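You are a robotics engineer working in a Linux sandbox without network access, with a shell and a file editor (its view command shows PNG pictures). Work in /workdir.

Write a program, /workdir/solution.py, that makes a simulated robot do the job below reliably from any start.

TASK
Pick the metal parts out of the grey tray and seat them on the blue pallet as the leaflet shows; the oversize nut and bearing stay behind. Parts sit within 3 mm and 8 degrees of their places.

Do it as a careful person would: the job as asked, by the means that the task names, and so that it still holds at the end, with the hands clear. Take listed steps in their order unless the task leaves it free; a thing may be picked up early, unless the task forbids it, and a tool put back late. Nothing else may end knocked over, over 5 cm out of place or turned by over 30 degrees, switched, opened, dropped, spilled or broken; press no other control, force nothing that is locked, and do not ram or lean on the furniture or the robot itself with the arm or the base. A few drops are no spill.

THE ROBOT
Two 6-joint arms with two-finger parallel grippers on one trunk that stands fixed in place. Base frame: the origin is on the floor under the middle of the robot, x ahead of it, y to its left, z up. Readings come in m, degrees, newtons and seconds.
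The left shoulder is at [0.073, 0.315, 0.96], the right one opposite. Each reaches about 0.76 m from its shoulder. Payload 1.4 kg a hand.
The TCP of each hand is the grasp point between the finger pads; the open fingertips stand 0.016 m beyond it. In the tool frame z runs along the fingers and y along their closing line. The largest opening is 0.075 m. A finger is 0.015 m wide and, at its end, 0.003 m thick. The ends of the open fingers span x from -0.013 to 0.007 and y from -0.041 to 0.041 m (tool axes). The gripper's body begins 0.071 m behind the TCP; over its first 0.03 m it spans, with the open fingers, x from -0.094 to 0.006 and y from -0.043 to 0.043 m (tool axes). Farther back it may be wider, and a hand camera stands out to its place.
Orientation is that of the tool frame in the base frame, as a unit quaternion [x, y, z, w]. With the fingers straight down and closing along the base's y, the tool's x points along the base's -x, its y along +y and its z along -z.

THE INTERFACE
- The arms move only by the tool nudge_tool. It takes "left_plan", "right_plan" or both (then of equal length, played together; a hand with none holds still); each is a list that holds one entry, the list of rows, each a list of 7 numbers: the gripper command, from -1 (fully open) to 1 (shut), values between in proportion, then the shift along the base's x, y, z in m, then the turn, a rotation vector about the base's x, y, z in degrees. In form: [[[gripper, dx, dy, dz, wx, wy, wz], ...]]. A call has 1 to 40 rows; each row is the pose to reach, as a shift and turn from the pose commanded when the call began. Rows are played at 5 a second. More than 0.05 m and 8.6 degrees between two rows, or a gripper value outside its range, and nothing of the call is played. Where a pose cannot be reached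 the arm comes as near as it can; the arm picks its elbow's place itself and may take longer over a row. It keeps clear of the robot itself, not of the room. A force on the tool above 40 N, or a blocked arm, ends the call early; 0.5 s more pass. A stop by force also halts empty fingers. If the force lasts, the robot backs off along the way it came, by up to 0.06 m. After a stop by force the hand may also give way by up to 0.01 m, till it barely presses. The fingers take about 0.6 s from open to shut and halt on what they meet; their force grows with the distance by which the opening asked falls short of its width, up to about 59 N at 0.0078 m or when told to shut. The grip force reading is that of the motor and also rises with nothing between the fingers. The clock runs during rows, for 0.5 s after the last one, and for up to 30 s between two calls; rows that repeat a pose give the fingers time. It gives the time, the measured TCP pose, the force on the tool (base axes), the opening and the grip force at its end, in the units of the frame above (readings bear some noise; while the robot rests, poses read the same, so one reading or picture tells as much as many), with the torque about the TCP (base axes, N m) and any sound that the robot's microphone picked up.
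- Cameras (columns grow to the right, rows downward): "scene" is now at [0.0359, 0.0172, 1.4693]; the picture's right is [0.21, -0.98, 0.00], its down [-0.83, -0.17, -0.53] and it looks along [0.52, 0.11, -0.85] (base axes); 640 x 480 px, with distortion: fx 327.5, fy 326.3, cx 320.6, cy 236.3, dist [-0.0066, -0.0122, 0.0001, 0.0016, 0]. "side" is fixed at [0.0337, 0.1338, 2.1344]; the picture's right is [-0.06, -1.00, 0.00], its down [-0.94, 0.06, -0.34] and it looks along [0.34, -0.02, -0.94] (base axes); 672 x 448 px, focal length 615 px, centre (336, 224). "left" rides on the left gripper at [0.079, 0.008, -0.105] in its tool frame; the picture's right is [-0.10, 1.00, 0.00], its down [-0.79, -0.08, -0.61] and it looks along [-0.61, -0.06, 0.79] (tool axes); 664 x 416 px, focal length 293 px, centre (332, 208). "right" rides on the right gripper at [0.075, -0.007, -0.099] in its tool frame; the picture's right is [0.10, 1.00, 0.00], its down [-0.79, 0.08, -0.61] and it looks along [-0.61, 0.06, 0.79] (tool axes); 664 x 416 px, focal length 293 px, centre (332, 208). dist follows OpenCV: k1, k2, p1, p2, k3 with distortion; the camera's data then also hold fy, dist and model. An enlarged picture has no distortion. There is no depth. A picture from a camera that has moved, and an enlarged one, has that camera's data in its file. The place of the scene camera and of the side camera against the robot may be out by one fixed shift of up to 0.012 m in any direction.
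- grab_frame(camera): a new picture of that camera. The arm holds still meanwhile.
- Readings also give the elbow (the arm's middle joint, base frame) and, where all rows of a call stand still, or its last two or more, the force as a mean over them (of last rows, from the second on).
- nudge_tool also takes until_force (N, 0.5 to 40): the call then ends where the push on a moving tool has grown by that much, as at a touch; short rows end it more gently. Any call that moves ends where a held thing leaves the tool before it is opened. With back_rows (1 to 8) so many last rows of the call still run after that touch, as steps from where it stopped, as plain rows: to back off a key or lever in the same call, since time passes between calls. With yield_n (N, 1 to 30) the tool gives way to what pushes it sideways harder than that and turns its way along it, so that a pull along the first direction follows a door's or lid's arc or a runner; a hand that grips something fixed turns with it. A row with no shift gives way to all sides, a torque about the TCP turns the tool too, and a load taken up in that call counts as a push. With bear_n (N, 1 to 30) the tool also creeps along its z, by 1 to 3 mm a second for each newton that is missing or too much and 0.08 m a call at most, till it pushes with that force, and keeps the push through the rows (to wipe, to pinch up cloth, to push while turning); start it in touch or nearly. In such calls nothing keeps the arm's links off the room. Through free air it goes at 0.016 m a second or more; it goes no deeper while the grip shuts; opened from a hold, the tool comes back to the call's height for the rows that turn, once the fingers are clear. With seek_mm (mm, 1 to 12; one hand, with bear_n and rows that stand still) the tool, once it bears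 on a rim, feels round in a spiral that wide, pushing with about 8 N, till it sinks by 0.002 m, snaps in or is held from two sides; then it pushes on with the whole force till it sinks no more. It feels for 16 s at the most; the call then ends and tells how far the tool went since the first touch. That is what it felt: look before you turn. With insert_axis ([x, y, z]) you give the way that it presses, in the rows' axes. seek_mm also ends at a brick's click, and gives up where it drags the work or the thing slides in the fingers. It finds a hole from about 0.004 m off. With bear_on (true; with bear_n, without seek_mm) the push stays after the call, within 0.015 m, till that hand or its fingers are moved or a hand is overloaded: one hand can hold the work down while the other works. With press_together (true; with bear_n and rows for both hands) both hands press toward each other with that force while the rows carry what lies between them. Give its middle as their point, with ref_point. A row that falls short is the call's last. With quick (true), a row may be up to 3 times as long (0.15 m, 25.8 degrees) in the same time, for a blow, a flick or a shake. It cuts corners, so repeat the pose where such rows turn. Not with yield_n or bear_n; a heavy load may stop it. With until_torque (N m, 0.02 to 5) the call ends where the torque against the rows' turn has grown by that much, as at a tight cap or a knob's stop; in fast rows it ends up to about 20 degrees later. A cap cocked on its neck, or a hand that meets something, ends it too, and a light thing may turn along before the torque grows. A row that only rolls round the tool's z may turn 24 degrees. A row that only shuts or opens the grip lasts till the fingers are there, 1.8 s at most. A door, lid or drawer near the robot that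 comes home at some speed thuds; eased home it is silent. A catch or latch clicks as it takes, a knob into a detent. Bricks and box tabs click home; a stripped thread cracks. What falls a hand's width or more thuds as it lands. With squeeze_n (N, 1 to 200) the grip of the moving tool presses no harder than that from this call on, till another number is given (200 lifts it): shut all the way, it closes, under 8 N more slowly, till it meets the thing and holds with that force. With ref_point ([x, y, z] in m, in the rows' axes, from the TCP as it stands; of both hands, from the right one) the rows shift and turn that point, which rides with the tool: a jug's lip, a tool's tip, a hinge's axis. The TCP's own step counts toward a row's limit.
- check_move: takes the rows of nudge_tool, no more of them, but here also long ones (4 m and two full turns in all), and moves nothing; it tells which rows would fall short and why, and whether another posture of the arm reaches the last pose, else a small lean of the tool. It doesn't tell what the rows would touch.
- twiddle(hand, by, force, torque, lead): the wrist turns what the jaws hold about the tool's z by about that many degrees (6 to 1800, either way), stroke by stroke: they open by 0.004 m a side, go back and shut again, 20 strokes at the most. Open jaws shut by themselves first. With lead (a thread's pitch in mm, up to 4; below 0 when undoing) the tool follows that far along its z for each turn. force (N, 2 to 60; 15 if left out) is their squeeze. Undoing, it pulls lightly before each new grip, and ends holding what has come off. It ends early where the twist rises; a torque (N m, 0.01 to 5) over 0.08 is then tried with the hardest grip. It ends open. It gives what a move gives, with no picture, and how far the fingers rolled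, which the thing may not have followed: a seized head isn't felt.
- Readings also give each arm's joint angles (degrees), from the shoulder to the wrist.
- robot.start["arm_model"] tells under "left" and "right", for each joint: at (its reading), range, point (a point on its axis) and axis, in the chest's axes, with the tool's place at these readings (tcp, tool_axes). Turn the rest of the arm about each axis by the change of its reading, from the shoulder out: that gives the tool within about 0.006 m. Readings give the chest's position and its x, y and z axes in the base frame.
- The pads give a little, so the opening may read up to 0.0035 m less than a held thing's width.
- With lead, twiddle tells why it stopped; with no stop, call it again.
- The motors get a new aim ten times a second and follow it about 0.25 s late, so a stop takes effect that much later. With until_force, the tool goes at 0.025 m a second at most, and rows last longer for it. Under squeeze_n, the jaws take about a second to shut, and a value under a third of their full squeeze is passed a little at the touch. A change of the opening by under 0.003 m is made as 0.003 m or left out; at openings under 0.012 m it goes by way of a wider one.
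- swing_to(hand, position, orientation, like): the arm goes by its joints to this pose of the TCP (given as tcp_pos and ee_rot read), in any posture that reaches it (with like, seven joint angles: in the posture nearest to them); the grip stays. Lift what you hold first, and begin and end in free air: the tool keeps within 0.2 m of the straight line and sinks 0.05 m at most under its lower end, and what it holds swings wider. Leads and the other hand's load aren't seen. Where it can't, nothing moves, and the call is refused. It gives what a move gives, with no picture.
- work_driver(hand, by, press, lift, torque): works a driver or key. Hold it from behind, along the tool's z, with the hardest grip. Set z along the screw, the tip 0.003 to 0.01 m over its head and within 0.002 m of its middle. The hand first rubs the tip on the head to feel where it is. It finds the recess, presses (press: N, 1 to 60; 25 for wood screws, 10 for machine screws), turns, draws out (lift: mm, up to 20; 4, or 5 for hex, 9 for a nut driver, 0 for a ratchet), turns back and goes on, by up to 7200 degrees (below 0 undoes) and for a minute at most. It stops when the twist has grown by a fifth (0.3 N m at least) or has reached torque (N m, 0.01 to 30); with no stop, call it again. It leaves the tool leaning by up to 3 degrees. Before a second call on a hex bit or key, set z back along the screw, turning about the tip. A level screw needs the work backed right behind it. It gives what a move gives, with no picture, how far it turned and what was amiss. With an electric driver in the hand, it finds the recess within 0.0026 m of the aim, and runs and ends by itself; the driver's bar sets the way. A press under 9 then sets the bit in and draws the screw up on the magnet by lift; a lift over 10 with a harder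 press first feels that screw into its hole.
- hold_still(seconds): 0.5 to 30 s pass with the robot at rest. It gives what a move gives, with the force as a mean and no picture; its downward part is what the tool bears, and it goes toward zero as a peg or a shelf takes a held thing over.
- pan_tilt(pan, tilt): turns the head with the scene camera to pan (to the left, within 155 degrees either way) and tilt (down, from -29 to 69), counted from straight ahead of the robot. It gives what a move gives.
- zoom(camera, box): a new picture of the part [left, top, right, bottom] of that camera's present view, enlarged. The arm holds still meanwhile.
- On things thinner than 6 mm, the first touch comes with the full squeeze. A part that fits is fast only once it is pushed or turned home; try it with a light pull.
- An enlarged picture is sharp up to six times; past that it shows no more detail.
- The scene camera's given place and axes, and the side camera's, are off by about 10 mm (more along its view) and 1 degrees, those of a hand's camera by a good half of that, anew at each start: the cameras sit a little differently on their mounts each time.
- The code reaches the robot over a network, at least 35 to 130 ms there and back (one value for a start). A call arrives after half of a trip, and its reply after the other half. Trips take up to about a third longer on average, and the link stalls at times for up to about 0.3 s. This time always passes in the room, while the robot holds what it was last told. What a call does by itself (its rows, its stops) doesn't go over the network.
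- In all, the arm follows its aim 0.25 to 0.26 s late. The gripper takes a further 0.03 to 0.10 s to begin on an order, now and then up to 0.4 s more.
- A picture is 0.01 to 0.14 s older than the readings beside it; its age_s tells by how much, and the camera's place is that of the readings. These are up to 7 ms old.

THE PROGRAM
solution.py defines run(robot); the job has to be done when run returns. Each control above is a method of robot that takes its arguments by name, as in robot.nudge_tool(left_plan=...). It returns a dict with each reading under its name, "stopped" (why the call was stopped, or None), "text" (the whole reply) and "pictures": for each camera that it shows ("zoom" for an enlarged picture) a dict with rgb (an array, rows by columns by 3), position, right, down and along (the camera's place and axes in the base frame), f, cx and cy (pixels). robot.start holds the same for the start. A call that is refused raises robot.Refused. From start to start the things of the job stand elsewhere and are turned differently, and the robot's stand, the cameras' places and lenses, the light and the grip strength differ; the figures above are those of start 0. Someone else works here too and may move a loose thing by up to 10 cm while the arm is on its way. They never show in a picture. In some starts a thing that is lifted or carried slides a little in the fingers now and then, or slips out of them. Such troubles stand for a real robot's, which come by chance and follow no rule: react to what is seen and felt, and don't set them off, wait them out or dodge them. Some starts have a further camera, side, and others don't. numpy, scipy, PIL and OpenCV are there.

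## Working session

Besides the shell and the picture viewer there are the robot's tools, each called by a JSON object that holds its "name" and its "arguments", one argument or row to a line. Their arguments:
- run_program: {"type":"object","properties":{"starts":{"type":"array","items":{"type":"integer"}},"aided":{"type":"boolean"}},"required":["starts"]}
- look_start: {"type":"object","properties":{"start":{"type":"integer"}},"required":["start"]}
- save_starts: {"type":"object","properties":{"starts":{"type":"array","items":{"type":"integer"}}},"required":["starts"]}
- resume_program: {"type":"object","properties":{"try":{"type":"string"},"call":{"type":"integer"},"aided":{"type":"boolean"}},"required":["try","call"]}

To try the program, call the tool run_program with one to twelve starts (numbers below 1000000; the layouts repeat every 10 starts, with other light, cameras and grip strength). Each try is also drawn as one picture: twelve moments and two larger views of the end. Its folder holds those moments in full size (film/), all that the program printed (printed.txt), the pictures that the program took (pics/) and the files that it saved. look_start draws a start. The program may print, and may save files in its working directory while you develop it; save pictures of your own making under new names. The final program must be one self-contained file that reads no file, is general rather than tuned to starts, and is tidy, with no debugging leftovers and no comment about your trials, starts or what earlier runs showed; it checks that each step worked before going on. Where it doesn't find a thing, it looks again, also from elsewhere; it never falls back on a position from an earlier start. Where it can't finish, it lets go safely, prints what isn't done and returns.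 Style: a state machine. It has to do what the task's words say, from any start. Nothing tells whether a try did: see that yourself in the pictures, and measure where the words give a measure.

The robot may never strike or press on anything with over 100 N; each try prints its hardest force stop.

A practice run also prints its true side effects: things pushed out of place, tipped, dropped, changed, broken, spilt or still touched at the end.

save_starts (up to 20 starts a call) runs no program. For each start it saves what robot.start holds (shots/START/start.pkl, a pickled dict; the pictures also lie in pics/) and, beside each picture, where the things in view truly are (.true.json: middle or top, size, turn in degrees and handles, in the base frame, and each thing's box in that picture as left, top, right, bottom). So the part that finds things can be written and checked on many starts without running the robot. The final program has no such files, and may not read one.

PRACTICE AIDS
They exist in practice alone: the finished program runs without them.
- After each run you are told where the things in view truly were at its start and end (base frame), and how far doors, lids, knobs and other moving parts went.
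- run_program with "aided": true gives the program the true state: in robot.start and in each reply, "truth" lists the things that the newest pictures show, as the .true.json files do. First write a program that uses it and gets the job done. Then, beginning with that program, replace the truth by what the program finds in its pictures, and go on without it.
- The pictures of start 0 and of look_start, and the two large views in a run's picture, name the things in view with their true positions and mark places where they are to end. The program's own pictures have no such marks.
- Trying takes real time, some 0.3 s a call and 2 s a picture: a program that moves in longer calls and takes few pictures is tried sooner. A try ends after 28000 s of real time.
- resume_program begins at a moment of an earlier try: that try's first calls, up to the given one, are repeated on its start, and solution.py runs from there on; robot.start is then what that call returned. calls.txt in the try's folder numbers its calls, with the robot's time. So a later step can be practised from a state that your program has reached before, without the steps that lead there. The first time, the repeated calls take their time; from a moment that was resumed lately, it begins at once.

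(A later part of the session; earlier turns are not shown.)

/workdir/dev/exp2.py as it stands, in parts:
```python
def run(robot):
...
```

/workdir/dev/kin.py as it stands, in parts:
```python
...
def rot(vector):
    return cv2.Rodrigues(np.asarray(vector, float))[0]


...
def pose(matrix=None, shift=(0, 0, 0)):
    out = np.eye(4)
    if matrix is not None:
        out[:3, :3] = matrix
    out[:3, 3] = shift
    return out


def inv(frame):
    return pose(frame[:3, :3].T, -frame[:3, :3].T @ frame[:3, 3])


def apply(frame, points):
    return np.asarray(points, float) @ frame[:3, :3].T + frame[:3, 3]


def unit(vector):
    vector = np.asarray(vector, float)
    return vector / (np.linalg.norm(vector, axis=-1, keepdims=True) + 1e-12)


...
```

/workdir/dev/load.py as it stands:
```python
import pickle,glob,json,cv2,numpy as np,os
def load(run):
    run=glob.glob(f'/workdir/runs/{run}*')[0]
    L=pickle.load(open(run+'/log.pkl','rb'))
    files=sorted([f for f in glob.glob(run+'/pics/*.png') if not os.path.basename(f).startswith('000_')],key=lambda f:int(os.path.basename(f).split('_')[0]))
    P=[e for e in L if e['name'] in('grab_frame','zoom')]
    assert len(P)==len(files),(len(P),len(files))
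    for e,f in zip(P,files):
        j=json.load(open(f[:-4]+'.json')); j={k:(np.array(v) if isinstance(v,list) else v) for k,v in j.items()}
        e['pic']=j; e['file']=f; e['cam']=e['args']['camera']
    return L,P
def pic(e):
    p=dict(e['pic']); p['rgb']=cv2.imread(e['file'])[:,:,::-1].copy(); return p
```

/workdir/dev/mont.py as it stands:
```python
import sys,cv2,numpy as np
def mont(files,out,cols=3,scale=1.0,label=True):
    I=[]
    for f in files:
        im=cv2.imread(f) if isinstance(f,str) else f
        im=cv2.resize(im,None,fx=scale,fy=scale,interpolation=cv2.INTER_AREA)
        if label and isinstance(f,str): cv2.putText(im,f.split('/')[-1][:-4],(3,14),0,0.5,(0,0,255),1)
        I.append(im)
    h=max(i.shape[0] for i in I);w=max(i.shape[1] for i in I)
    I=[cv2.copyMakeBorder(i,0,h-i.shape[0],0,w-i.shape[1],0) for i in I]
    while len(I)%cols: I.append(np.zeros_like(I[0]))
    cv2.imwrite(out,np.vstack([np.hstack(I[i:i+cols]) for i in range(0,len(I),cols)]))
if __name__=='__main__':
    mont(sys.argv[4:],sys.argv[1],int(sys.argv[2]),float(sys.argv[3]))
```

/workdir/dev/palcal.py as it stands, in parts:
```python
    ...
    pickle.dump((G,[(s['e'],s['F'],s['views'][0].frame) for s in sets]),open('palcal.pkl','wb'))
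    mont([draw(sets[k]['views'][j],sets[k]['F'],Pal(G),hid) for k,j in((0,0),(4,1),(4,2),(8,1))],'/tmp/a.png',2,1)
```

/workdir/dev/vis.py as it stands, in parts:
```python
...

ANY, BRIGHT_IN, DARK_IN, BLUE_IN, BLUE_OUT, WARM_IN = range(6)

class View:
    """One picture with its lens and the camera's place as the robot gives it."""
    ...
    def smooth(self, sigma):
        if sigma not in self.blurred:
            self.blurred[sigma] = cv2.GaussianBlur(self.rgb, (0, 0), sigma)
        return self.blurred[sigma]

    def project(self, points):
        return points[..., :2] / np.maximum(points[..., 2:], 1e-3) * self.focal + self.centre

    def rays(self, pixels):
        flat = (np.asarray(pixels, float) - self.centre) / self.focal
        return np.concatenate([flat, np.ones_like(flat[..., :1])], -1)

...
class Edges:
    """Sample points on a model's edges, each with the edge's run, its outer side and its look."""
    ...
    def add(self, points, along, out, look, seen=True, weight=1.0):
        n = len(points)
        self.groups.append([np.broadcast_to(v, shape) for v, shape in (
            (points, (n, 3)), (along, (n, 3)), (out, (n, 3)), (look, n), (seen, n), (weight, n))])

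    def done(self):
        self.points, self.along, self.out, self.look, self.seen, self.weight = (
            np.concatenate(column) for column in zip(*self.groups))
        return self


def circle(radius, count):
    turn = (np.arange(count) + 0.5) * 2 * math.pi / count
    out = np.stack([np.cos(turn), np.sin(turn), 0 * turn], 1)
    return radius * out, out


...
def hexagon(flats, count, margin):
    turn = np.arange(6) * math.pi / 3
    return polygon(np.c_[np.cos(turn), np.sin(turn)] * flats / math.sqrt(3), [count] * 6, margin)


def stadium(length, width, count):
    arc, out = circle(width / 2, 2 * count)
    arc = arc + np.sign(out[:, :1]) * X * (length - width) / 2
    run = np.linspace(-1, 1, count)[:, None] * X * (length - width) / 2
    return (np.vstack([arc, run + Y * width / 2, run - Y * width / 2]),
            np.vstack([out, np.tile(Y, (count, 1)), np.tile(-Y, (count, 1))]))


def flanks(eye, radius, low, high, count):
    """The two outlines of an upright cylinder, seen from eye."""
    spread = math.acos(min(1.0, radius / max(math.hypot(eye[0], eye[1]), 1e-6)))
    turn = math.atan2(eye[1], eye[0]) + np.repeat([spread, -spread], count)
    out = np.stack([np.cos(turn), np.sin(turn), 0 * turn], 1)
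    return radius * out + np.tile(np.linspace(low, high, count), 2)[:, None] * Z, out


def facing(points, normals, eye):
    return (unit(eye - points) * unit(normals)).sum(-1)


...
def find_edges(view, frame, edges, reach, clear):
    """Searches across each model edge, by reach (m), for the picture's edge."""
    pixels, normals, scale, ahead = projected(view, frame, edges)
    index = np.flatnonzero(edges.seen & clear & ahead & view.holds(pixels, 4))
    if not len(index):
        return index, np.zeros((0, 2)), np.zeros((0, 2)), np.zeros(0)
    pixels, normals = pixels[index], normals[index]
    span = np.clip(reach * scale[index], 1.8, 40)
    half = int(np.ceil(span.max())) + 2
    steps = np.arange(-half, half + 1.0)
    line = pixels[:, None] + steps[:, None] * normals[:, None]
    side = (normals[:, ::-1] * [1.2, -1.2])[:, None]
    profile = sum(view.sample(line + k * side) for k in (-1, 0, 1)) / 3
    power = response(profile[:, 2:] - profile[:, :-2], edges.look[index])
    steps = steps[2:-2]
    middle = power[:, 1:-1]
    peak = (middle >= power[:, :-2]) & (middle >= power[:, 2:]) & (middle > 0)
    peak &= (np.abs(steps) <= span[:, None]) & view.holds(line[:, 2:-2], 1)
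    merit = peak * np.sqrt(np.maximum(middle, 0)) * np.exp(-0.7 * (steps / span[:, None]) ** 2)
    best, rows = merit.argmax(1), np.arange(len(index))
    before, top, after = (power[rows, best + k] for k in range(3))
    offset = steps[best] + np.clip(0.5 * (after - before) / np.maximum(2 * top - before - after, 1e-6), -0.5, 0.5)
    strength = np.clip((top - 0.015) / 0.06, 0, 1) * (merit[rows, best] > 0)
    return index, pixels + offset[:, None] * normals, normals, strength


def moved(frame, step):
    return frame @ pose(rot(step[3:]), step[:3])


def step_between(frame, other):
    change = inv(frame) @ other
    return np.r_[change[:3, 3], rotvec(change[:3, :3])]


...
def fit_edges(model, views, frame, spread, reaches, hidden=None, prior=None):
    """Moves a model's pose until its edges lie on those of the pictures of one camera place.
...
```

```bash
cd /workdir/dev; cat > shapes.py <<'E'

# ---------------------------------------------------------------- the parts' shapes

MM = 0.001
MARCH = np.cumsum(np.linspace(0.3, 3.2, 34)) * MM


class Solid:
    """A part in its own frame: z is up when it is seated, the origin is the middle of its foot."""

    def unhidden(self, edges, eye):
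        index = np.flatnonzero(edges.seen)
        points = edges.points[index]
        ray = points[:, None] + unit(eye - points)[:, None] * MARCH[:, None]
        edges.seen = edges.seen.copy()
        edges.seen[index] = ~self.contains(ray).any(1)
        return edges


class Turned(Solid):
    """A solid of revolution; profile is its section (radius, height in mm), counter-clockwise."""

    def __init__(self, profile, marks=(), plain=(), count=40):
        self.profile = np.array(profile, float) * MM
        self.marks, self.plain, self.count = marks, plain, count
        self.radius, self.height = self.profile.max(0)
        section = np.zeros((int(self.height * 1e4) + 3, int(self.radius * 1e4) + 3), np.uint8)
        cv2.fillPoly(section, [np.round(self.profile * 1e4).astype(np.int32) + [0, 1]], 1)
        self.section = cv2.erode(section, np.ones((3, 3), np.uint8)).astype(bool)

    def contains(self, points):
        rows = np.clip(points[..., 2] * 1e4 + 1.5, 0, self.section.shape[0] - 1).astype(int)
        columns = np.minimum(np.hypot(points[..., 0], points[..., 1]) * 1e4 + 0.5, self.section.shape[1] - 1)
        return self.section[rows, columns.astype(int)]

    def edges(self, eye):
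        edges = Edges()
        runs = np.roll(self.profile, -1, 0) - self.profile
        _, out = circle(1, self.count)
        along = np.cross(Z, out)
        for i, (radius, height) in enumerate(self.profile):
            if radius > 0 and i not in self.plain:
                points = radius * out + height * Z
                faces = [facing(points, run[1] * out - run[0] * Z, eye) for run in (runs[i - 1], runs[i])]
                widths = [face * np.linalg.norm(run) for face, run in zip(faces, (runs[i - 1], runs[i]))]
                outline = faces[0] * faces[1] < 0
                edges.add(points, along, out, ANY, (outline & (np.maximum(*faces) > 0.08))
                          | (np.minimum(*widths) > 0.35 * MM), np.where(outline, 1.0, 0.6))
            if abs(runs[i][0]) < 1e-7 and runs[i][1] > 4 * MM:
                points, side = flanks(eye, radius, height + MM, height + runs[i][1] - MM, int(runs[i][1] / MM / 1.5))
                edges.add(points, Z, side, ANY, math.hypot(eye[0], eye[1]) > 2 * radius)
        for radius, height, look in self.marks:
            edges.add((radius * out + height * Z) * MM, along, out, look, eye[2] > height * MM, 2.0)
        return self.unhidden(edges.done(), eye)


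class Key(Solid):
    def __init__(self, length, width, height, chamfer):
        self.length, self.width, self.height, self.chamfer = np.array([length, width, height, chamfer]) * MM
        self.radius = self.length / 2

    def contains(self, points):
        beyond = np.maximum(np.abs(points[..., 0]) - (self.length - self.width) / 2, 0)
        depth = self.width / 2 - np.hypot(beyond, points[..., 1])
        level = self.height / 2 - np.abs(points[..., 2] - self.height / 2)
        return (np.minimum(depth, level) > 1e-4) & (depth + level > self.chamfer + 1e-4)

    def edges(self, eye):
        edges = Edges()
        rim, out = stadium(self.length, self.width, 18)
        along, c = np.cross(Z, out), self.chamfer
        for up, level in ((Z, self.height * Z), (-Z, 0 * Z)):
            flat, bevel, wall = (facing(rim + level, n, eye) for n in (up, up + out, out))
            edges.add(rim + level - c * out, along, out, ANY, (flat > 0.08) & ((bevel < 0) | (bevel > 0.4)),
                      np.where(bevel < 0, 1.0, 0.6))
            edges.add(rim + level - c * up, along, out, ANY, ((bevel > 0.08) & (wall < 0))
                      | ((wall > 0.08) & ((bevel < 0) | (bevel > 0.4))))
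        for end in (-1, 1):
            middle = end * X * (self.length - self.width) / 2
            points, side = flanks(eye - middle, self.width / 2, 2 * MM, self.height - 2 * MM, 6)
            edges.add(points + middle, Z, side, ANY, side[:, 0] * end > 0)
        return self.unhidden(edges.done(), eye)


class Nut(Solid):
    def __init__(self, flats, height, face, slope, mouth, bore):
        self.flats, self.height, self.face, self.mouth, self.bore = np.array([flats, height, face, mouth, bore]) * MM
        self.slope = slope
        self.radius = self.flats / math.sqrt(3)
        self.normals = circle(1, 6)[1]

    def contains(self, points):
        radius = np.hypot(points[..., 0], points[..., 1])
        level = self.height / 2 - np.abs(points[..., 2] - self.height / 2) - 1e-4
        cut = np.maximum(np.maximum((radius - self.face) * self.slope, self.mouth - radius), 0)
        return ((points @ self.normals.T).max(-1) < self.flats / 2 - 1e-4) & (radius > self.bore) & (level > cut)

    def edges(self, eye):
        edges = Edges()
        rim, out = hexagon(self.flats, 9, 0.8 * MM)
        drop = np.maximum(np.linalg.norm(rim, axis=1, keepdims=True) - self.face, 0) * self.slope
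        mouth, radial = circle(self.mouth, 32)
        for up, level in ((Z, self.height * Z), (-Z, 0 * Z)):
            edges.add(rim + level - drop * up, np.cross(Z, out), out, ANY)
            edges.add(mouth + level, np.cross(Z, radial), radial, ANY, (eye - level) @ up > 0, 0.6)
        for turn in np.arange(6) * math.pi / 3:
            side = rot(turn * Z) @ X
            points = side * self.radius + np.linspace(2.5 * MM, self.height - 2.5 * MM, 6)[:, None] * Z
            walls = [facing(points, rot(k * math.pi / 6 * Z) @ side, eye) for k in (-1, 1)]
            edges.add(points, Z, side, ANY, np.maximum(*walls) > 0.1, np.where(walls[0] * walls[1] < 0, 1.0, 0.4))
        return self.unhidden(edges.done(), eye)

E
cat > partcal.py <<'E'
exec(open('kin.py').read()); exec(open('vis.py').read()); exec(open('shapes.py').read())
from load import *
from mont import mont
from scipy.optimize import least_squares
np.set_printoptions(precision=2,suppress=True,linewidth=170)
def ring(ri,ro,h,ci,co): return [(ri+ci,0),(ro-co,0),(ro,co),(ro,h-co),(ro-co,h),(ri+ci,h),(ri,h-ci),(ri,ci)]
M={
'bronze bush':(dict(ro=11,fl=3,c=.5,ci=.5,cf=.5),lambda g:Turned([(8+g['ci'],0),(15-g['cf'],0),(15,g['cf']),(15,g['fl']-g['cf']),(15-g['cf'],g['fl']),(g['ro'],g['fl']),(g['ro'],25-g['c']),(g['ro']-g['c'],25),(8+g['ci'],25),(8,25-g['ci']),(8,g['ci'])])),
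'shaft collar':(dict(ci=.8,co=.8),lambda g:Turned(ring(10,16,14,g['ci'],g['co']))),
'toothed pulley':(dict(f=1,z1=14,z2=15,rh=11,c=.5,ci=.5),lambda g:Turned([(5,0),(19,0),(19,g['f']),(17,g['f']),(17,g['z1']),(19,g['z1']),(19,g['z2']),(g['rh'],g['z2']),(g['rh'],26-g['c']),(g['rh']-g['c'],26),(5+g['ci'],26),(5,26-g['ci'])],plain=(3,4))),
'ball bearing':(dict(ci=1,co=1,r1=13.6,r2=19.8,z=13.6),lambda g:Turned(ring(10,23.5,14,g['ci'],g['co']),marks=[(g['r1'],g['z'],BLUE_IN),(g['r2'],g['z'],BLUE_OUT)])),
'oversize bearing':(dict(ci=1,co=1,r1=18.3,r2=24,z=12.6),lambda g:Turned(ring(15,27.5,13,g['ci'],g['co']),marks=[(g['r1'],g['z'],BRIGHT_IN),(g['r2'],g['z'],DARK_IN)])),
'steel nut':(dict(face=11.4,slope=.577,mouth=8.2),lambda g:Nut(24,13,g['face'],g['slope'],g['mouth'],7)),
'oversize nut':(dict(face=15.2,slope=.577,mouth=11.2),lambda g:Nut(32,18,g['face'],g['slope'],g['mouth'],9.6)),
'parallel key':(dict(c=.7,w=20),lambda g:Key(56,g['w'],12,g['c'])),
}
def draw(view,frame,model,hidden=None,scale=1,crop=None):
    im=cv2.resize((view.rgb[:,:,::-1]*255).astype('u1'),None,fx=scale,fy=scale,interpolation=cv2.INTER_CUBIC); E=model.edges(inv(frame)[:3,3]); P=apply(frame,E.points); ok=E.seen&(P[:,2]>0.03)
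    if hidden is not None: ok=ok&~hidden(P)
    U=(view.project(P[ok])+.5)*scale-.5
    for u in U:
        if abs(u).max()<5000: cv2.circle(im,tuple(int(x) for x in u*8),6,(0,0,255),-1,cv2.LINE_AA,3)
    if crop: im=cv2.getRectSubPix(im,(crop,crop),tuple(map(float,(U.max(0)+U.min(0))/2)))
    return im
if __name__=='__main__':
  L,P=load('006'); import pickle
  truth={}
  for t in pickle.load(open('../shots/1/start.pkl','rb')).get('truth',[]) or json.load(open('../shots/1/pics/000_scene.true.json'))['things']: truth.setdefault(t['name'],t)
  ims=[]
  for name,(G,mk) in M.items():
    t=truth[name]; W=pose(rot(np.radians(t['yaw'])*Z),[*t['centre'][:2],.804]); sets=[]; m=mk(G)
    for e in P:
        if e['tag']!=name or e['pic']['f']<1000: continue
        v=View(pic(e)); F0=inv(v.frame)@W; best=None
        for dx in(-.005,0,.005):
          for dy in(-.008,-.003,.002,.007):
           for k in(1,1.05):
            F=F0.copy(); F[:3,3]=F[:3,3]*k+[dx,dy,0]
            f=fit_edges(m,[v],F,[.01]*3+[.05]*3,[.004,.003,.002,.001,.0005])
            if best is None or f.count>best.count: best=f
        st=step_between(W,v.frame@best.frame); print(name,round(best.share,2),int(best.count),st[:3]*1000,np.degrees(st[3:])); sets.append(dict(v=v,F=best.frame))
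    keys=list(G)
    for it in range(4):
        m=mk(G); obs=[]
        for k,s in enumerate(sets):
            E=m.edges(inv(s['F'])[:3,3]); i,px,n,w=find_edges(s['v'],s['F'],E,[.001,.0007,.0005,.0004][it],True)
            obs.append((k,i,s['v'].rays(px)[:,:2],n,w*s['v'].focal[0]))
        def geo(x):
            mm=mk(dict(zip(keys,x))); return [mm.edges(inv(s['F'])[:3,3]).points for s in sets]
        x0=np.array([G[k] for k in keys],float); P0=geo(x0); dP=[]
        for j in range(len(keys)):
            x=x0.copy(); x[j]+=1e-4; dP.append([(a-b)/1e-4 if len(a)==len(b) else 0*b for a,b in zip(geo(x),P0)])
        dP=[np.array([d[k] for d in dP]) for k in range(len(sets))]
        def res(x):
            out=[(x[:len(keys)]-x0)*.3,x[len(keys):]*.01]
            for k,i,t,n,w in obs:
                p=P0[k][i]+np.tensordot(x[:len(keys)]-x0,dP[k][:,i],1)
                p=apply(moved(sets[k]['F'],x[len(keys)+6*k:][:6]/1000),p); out.append(((p[:,:2]/p[:,2:]-t)*n).sum(1)*w)
            return np.concatenate(out)
        r=least_squares(res,np.r_[x0,np.zeros(6*len(sets))],loss='cauchy',f_scale=.6,max_nfev=30)
        G=dict(zip(keys,r.x))
        for k,s in enumerate(sets): s['F']=moved(s['F'],r.x[len(keys)+6*k:][:6]/1000)
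    print('   ',{k:round(float(v),2) for k,v in G.items()},np.median(abs(r.fun[r.fun!=0])))
    ims.append(draw(sets[0]['v'],sets[0]['F'],mk(G),scale=1.5,crop=440))
  mont(ims,'/tmp/a.png',4,1)
E
export OMP_NUM_THREADS=1 OPENBLAS_NUM_THREADS=1; time python3 partcal.py
```

```text
bronze bush 0.79 171 [-2.76 -5.96 -1.64] [-0.99  0.72  0.  ]
bronze bush 0.79 184 [ 0.95 -5.91  0.37] [-0.9   1.31 -0.01]
    {'ro': 10.99, 'fl': 3.1, 'c': -0.03, 'ci': -0.07, 'cf': 0.37} 0.25775554917603455
shaft collar 0.8 137 [4.94 4.39 0.34] [ 0.54 -0.74 -0.  ]
    {'ci': 0.81, 'co': 0.75} 0.24236192442996535
toothed pulley 0.78 175 [-4.39 -4.59 -1.03] [-0.29  0.27  0.02]
toothed pulley 0.8 177 [-0.6  -5.47 -0.57] [-1.72  0.45 -0.02]
    {'f': 2.72, 'z1': 13.12, 'z2': 14.14, 'rh': 11.16, 'c': 0.54, 'ci': 0.68} 0.2455658438552025
ball bearing 0.8 125 [-3.51 -6.87  0.7 ] [-1.06  0.3  -0.  ]
ball bearing 0.75 136 [-3.85 -5.9  -0.72] [-1.01  0.8   0.  ]
ball bearing 0.67 139 [-0.88 -5.09  0.27] [-0.49  1.23  0.02]
    {'ci': 0.8, 'co': 1.0, 'r1': 13.6, 'r2': 19.8, 'z': 13.6} 0.2664803891667149
oversize bearing 0.77 141 [-4.   -4.2  -0.48] [-0.85  0.53  0.  ]
    {'ci': 0.92, 'co': 0.94, 'r1': 18.3, 'r2': 24.0, 'z': 12.6} 0.26789960797792345
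steel nut 0.6 77 [-5.48 -4.86 -0.29] [-0.46  0.44 -0.27]
steel nut 0.72 90 [-1.07 -6.24  2.51] [ 0.27  0.73 -0.46]
    {'face': 10.86, 'slope': 0.52, 'mouth': 7.83} 0.09962914372174232
oversize nut 0.61 78 [-5.8  -2.54  1.11] [-0.34  0.24 -0.39]
oversize nut 0.64 82 [-3.47 -3.99  3.52] [ 0.09  1.06 -0.15]
    {'face': 14.7, 'slope': 0.53, 'mouth': 10.82} 0.08817201618471646
parallel key 0.8 122 [-7.03  0.75  0.34] [ 0.2   1.21 -0.14]
parallel key 0.73 114 [-4.54 -3.47  1.33] [ 0.48  1.31 -0.23]
    {'c': 0.64, 'w': 20.22} 0.08885403861344919
real	0m8.627s
user	0m8.324s
sys	0m0.136s
```

View /tmp/a.png

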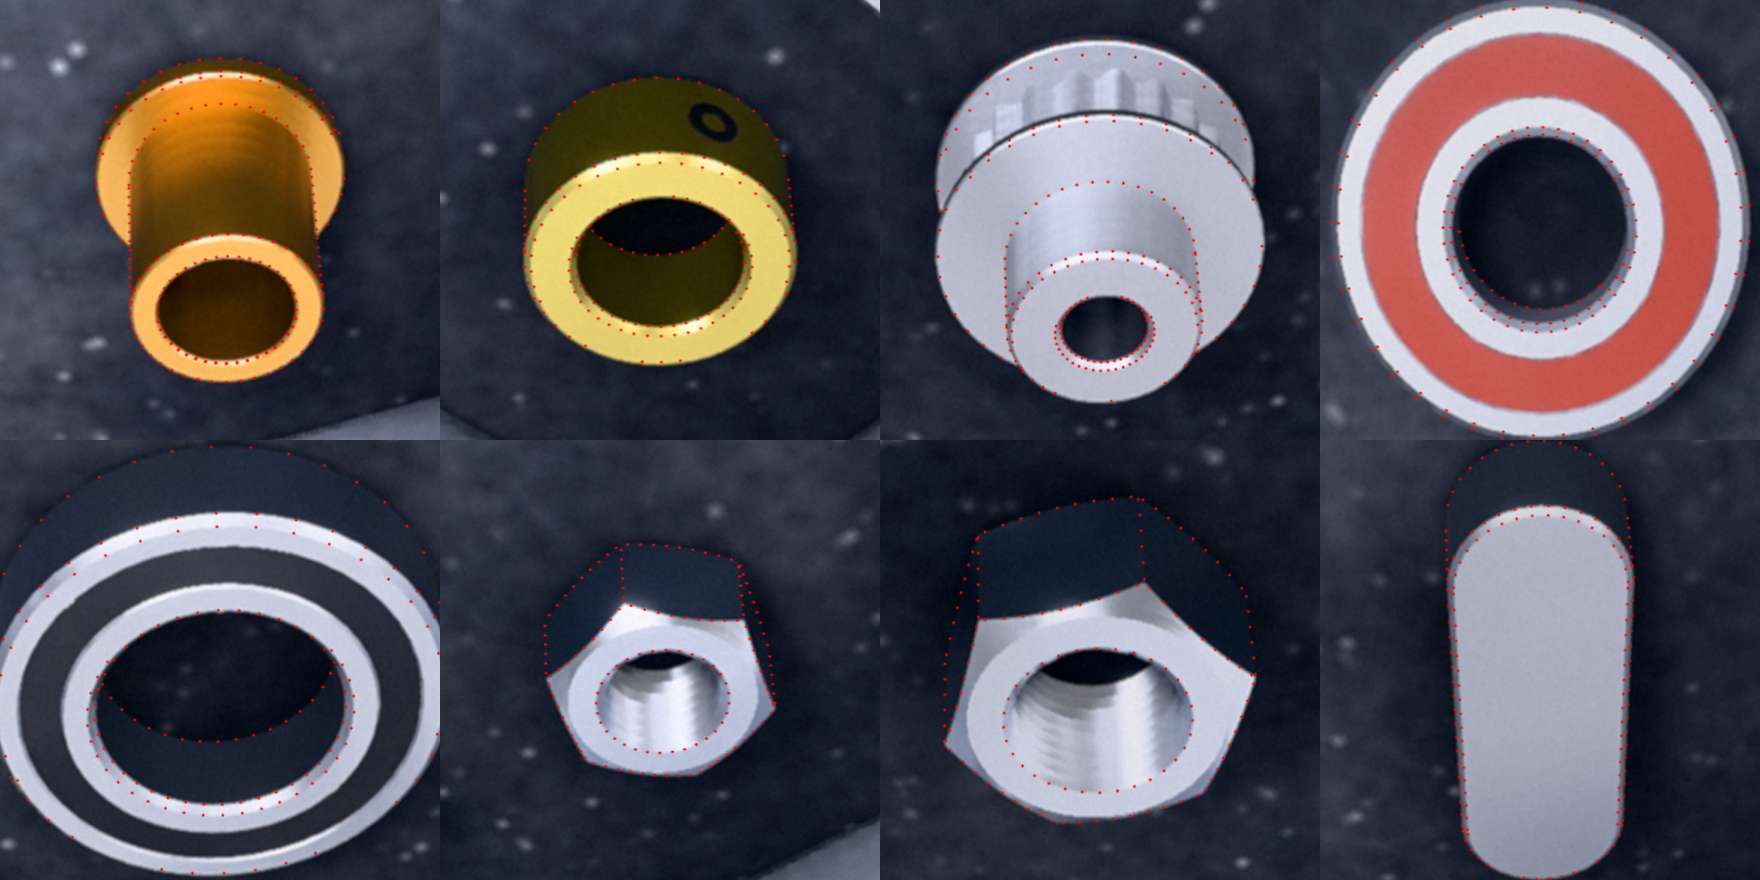

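```bash
cd /workdir/dev; python3 - <<'E'
s=open('vis.py').read()
s=s.replace("cv2.GaussianBlur(self.rgb, (0, 0), sigma)","cv2.GaussianBlur(self.rgb ** GAMMA, (0, 0), sigma)")
s=s.replace("ANY, BRIGHT_IN","GAMMA = 2.2\nANY, BRIGHT_IN",1)
s=s.replace("""    merit = peak * np.sqrt(np.maximum(middle, 0)) * np""","""    level = cv2.blur(profile.max(-1), (5, 1))[:, 2:-2]
    contrast = np.maximum(middle, 0) / (GAMMA * (level + 0.004) ** (1 - 1 / GAMMA))
    merit = peak * np.sqrt(contrast) * np""")
s=s.replace("strength = np.clip((top - 0.015) / 0.06, 0, 1)","strength = np.clip((contrast[rows, best] - 0.015) / 0.06, 0, 1)")
open('vis.py','w').write(s)
s=open('shapes.py').read()
s=s.replace("""        for radius, height, look in self.marks:
            edges.add((radius * out + height * Z) * MM, along, out, look, eye[2] > height * MM, 2.0)
        return self.unhidden(edges.done(), eye)
""","""        for radius, height, look in self.marks:
            edges.add((radius * out + height * Z) * MM, along, out, look, True, 1.5)
        return self.unhidden(edges.done(), eye)
""")
open('shapes.py','w').write(s)
E
sed -i "s/z=13.6)/z=14)/; s/z=12.6)/z=13)/; s/dict(ro=11,fl=3,c=.5,ci=.5,cf=.5)/dict(ro=11,fl=3,c=.3,ci=.3,cf=.4)/" partcal.py
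export OMP_NUM_THREADS=1 OPENBLAS_NUM_THREADS=1; python3 partcal.py; sed -i 's/GAMMA = 2.2/GAMMA = 1.6/' vis.py;  python3 partcal.py | grep '{'
```

```text
bronze bush 0.75 134 [-2.69 -5.79 -1.89] [-0.85  0.63 -0.  ]
bronze bush 0.76 150 [ 0.96 -5.93 -0.06] [-1.08  1.08 -0.02]
    {'ro': 11.0, 'fl': 3.22, 'c': 0.0, 'ci': 0.03, 'cf': 0.28} 0.2896289389663604
shaft collar 0.65 117 [4.7  4.29 0.12] [ 0.44 -0.51 -0.  ]
    {'ci': 0.81, 'co': 0.71} 0.10617577997421235
toothed pulley 0.76 171 [-4.19 -4.34 -1.26] [ 0.01 -0.01  0.01]
toothed pulley 0.75 164 [-0.85 -5.18 -1.27] [-1.63  0.47 -0.03]
    {'f': 2.03, 'z1': 13.91, 'z2': 15.0, 'rh': 11.19, 'c': 0.5, 'ci': 0.65} 0.18326381949954776
ball bearing 0.9 203 [-3.22 -6.69  7.93] [ 0.81 -3.76  0.02]
ball bearing 0.77 184 [-4.11 -6.28 -0.16] [-0.38  0.19  0.  ]
ball bearing 0.78 207 [-0.02 -6.18  2.41] [-0.49  0.81 -0.  ]
    {'ci': 0.85, 'co': 1.0, 'r1': 13.95, 'r2': 19.96, 'z': 13.53} 0.2592306923502712
oversize bearing 0.6 169 [-4.05 -4.19 -0.53] [-0.69  0.6  -0.  ]
    {'ci': 0.92, 'co': 0.91, 'r1': 18.99, 'r2': 24.02, 'z': 12.71} 0.12956876278584079
steel nut 0.59 78 [-4.71 -4.24 -1.54] [-0.93  0.44 -0.41]
steel nut 0.67 85 [-1.22 -5.84  1.65] [ 0.03  0.51 -0.49]
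    {'face': 10.67, 'slope': 0.47, 'mouth': 7.91} 0.09692813883147258
oversize nut 0.58 76 [-5.49 -2.25  0.36] [-0.06  0.98 -0.15]
oversize nut 0.63 83 [-3.45 -3.79  3.05] [-0.15  1.04 -0.21]
    {'face': 14.8, 'slope': 0.53, 'mouth': 10.89} 0.05428099216516583
parallel key 0.68 94 [-0.3   1.   -6.74] [-0.79 -1.61 -0.4 ]
parallel key 0.73 115 [-4.26 -2.87  0.17] [ 0.45  0.63 -0.63]
    {'c': 0.61, 'w': 19.96} 0.12657550684485552
    {'ro': 10.99, 'fl': 3.21, 'c': -0.02, 'ci': 0.0, 'cf': 0.32} 0.24902133193875653
    {'ci': 0.81, 'co': 0.72} 0.1348847789117868
    {'f': 0.95, 'z1': 12.85, 'z2': 15.0, 'rh': 11.28, 'c': 0.5, 'ci': 0.69} 0.24157918848284335
    {'ci': 0.83, 'co': 1.0, 'r1': 13.97, 'r2': 19.92, 'z': 13.49} 0.301465747133998
    {'ci': 0.92, 'co': 0.92, 'r1': 19.13, 'r2': 24.04, 'z': 12.85} 0.17835219367548874
    {'face': 10.71, 'slope': 0.49, 'mouth': 7.88} 0.09795347989742512
    {'face': 14.76, 'slope': 0.53, 'mouth': 10.86} 0.0677016547223018
    {'c': 0.62, 'w': 20.12} 0.11677879201877264
```

```bash
cd /workdir/dev; sed -i 's/GAMMA = 1.6/GAMMA = 2.2/' vis.py; python3 - <<'E'
import cv2,numpy as np
a=cv2.imread('../runs/005_start1/pics/032_right.png');b=cv2.imread('../runs/005_start1/pics/045_right.png')
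def g(i):
    i=(255*(i/255.)**.55).astype('u1')[140:]; i=cv2.resize(i,None,fx=2,fy=2,interpolation=cv2.INTER_CUBIC)
    for x in range(0,664,50): cv2.line(i,(x*2,0),(x*2,8),(0,0,255)); cv2.putText(i,str(x),(x*2,20),0,.4,(0,0,255))
    for y in range(150,416,50): cv2.line(i,(0,(y-140)*2),(8,(y-140)*2),(0,0,255)); cv2.putText(i,str(y),(10,(y-140)*2),0,.4,(0,0,255))
    return i
cv2.imwrite('/tmp/a.png',np.vstack([g(a),g(b)]))
E
```

```text
(no output)
```

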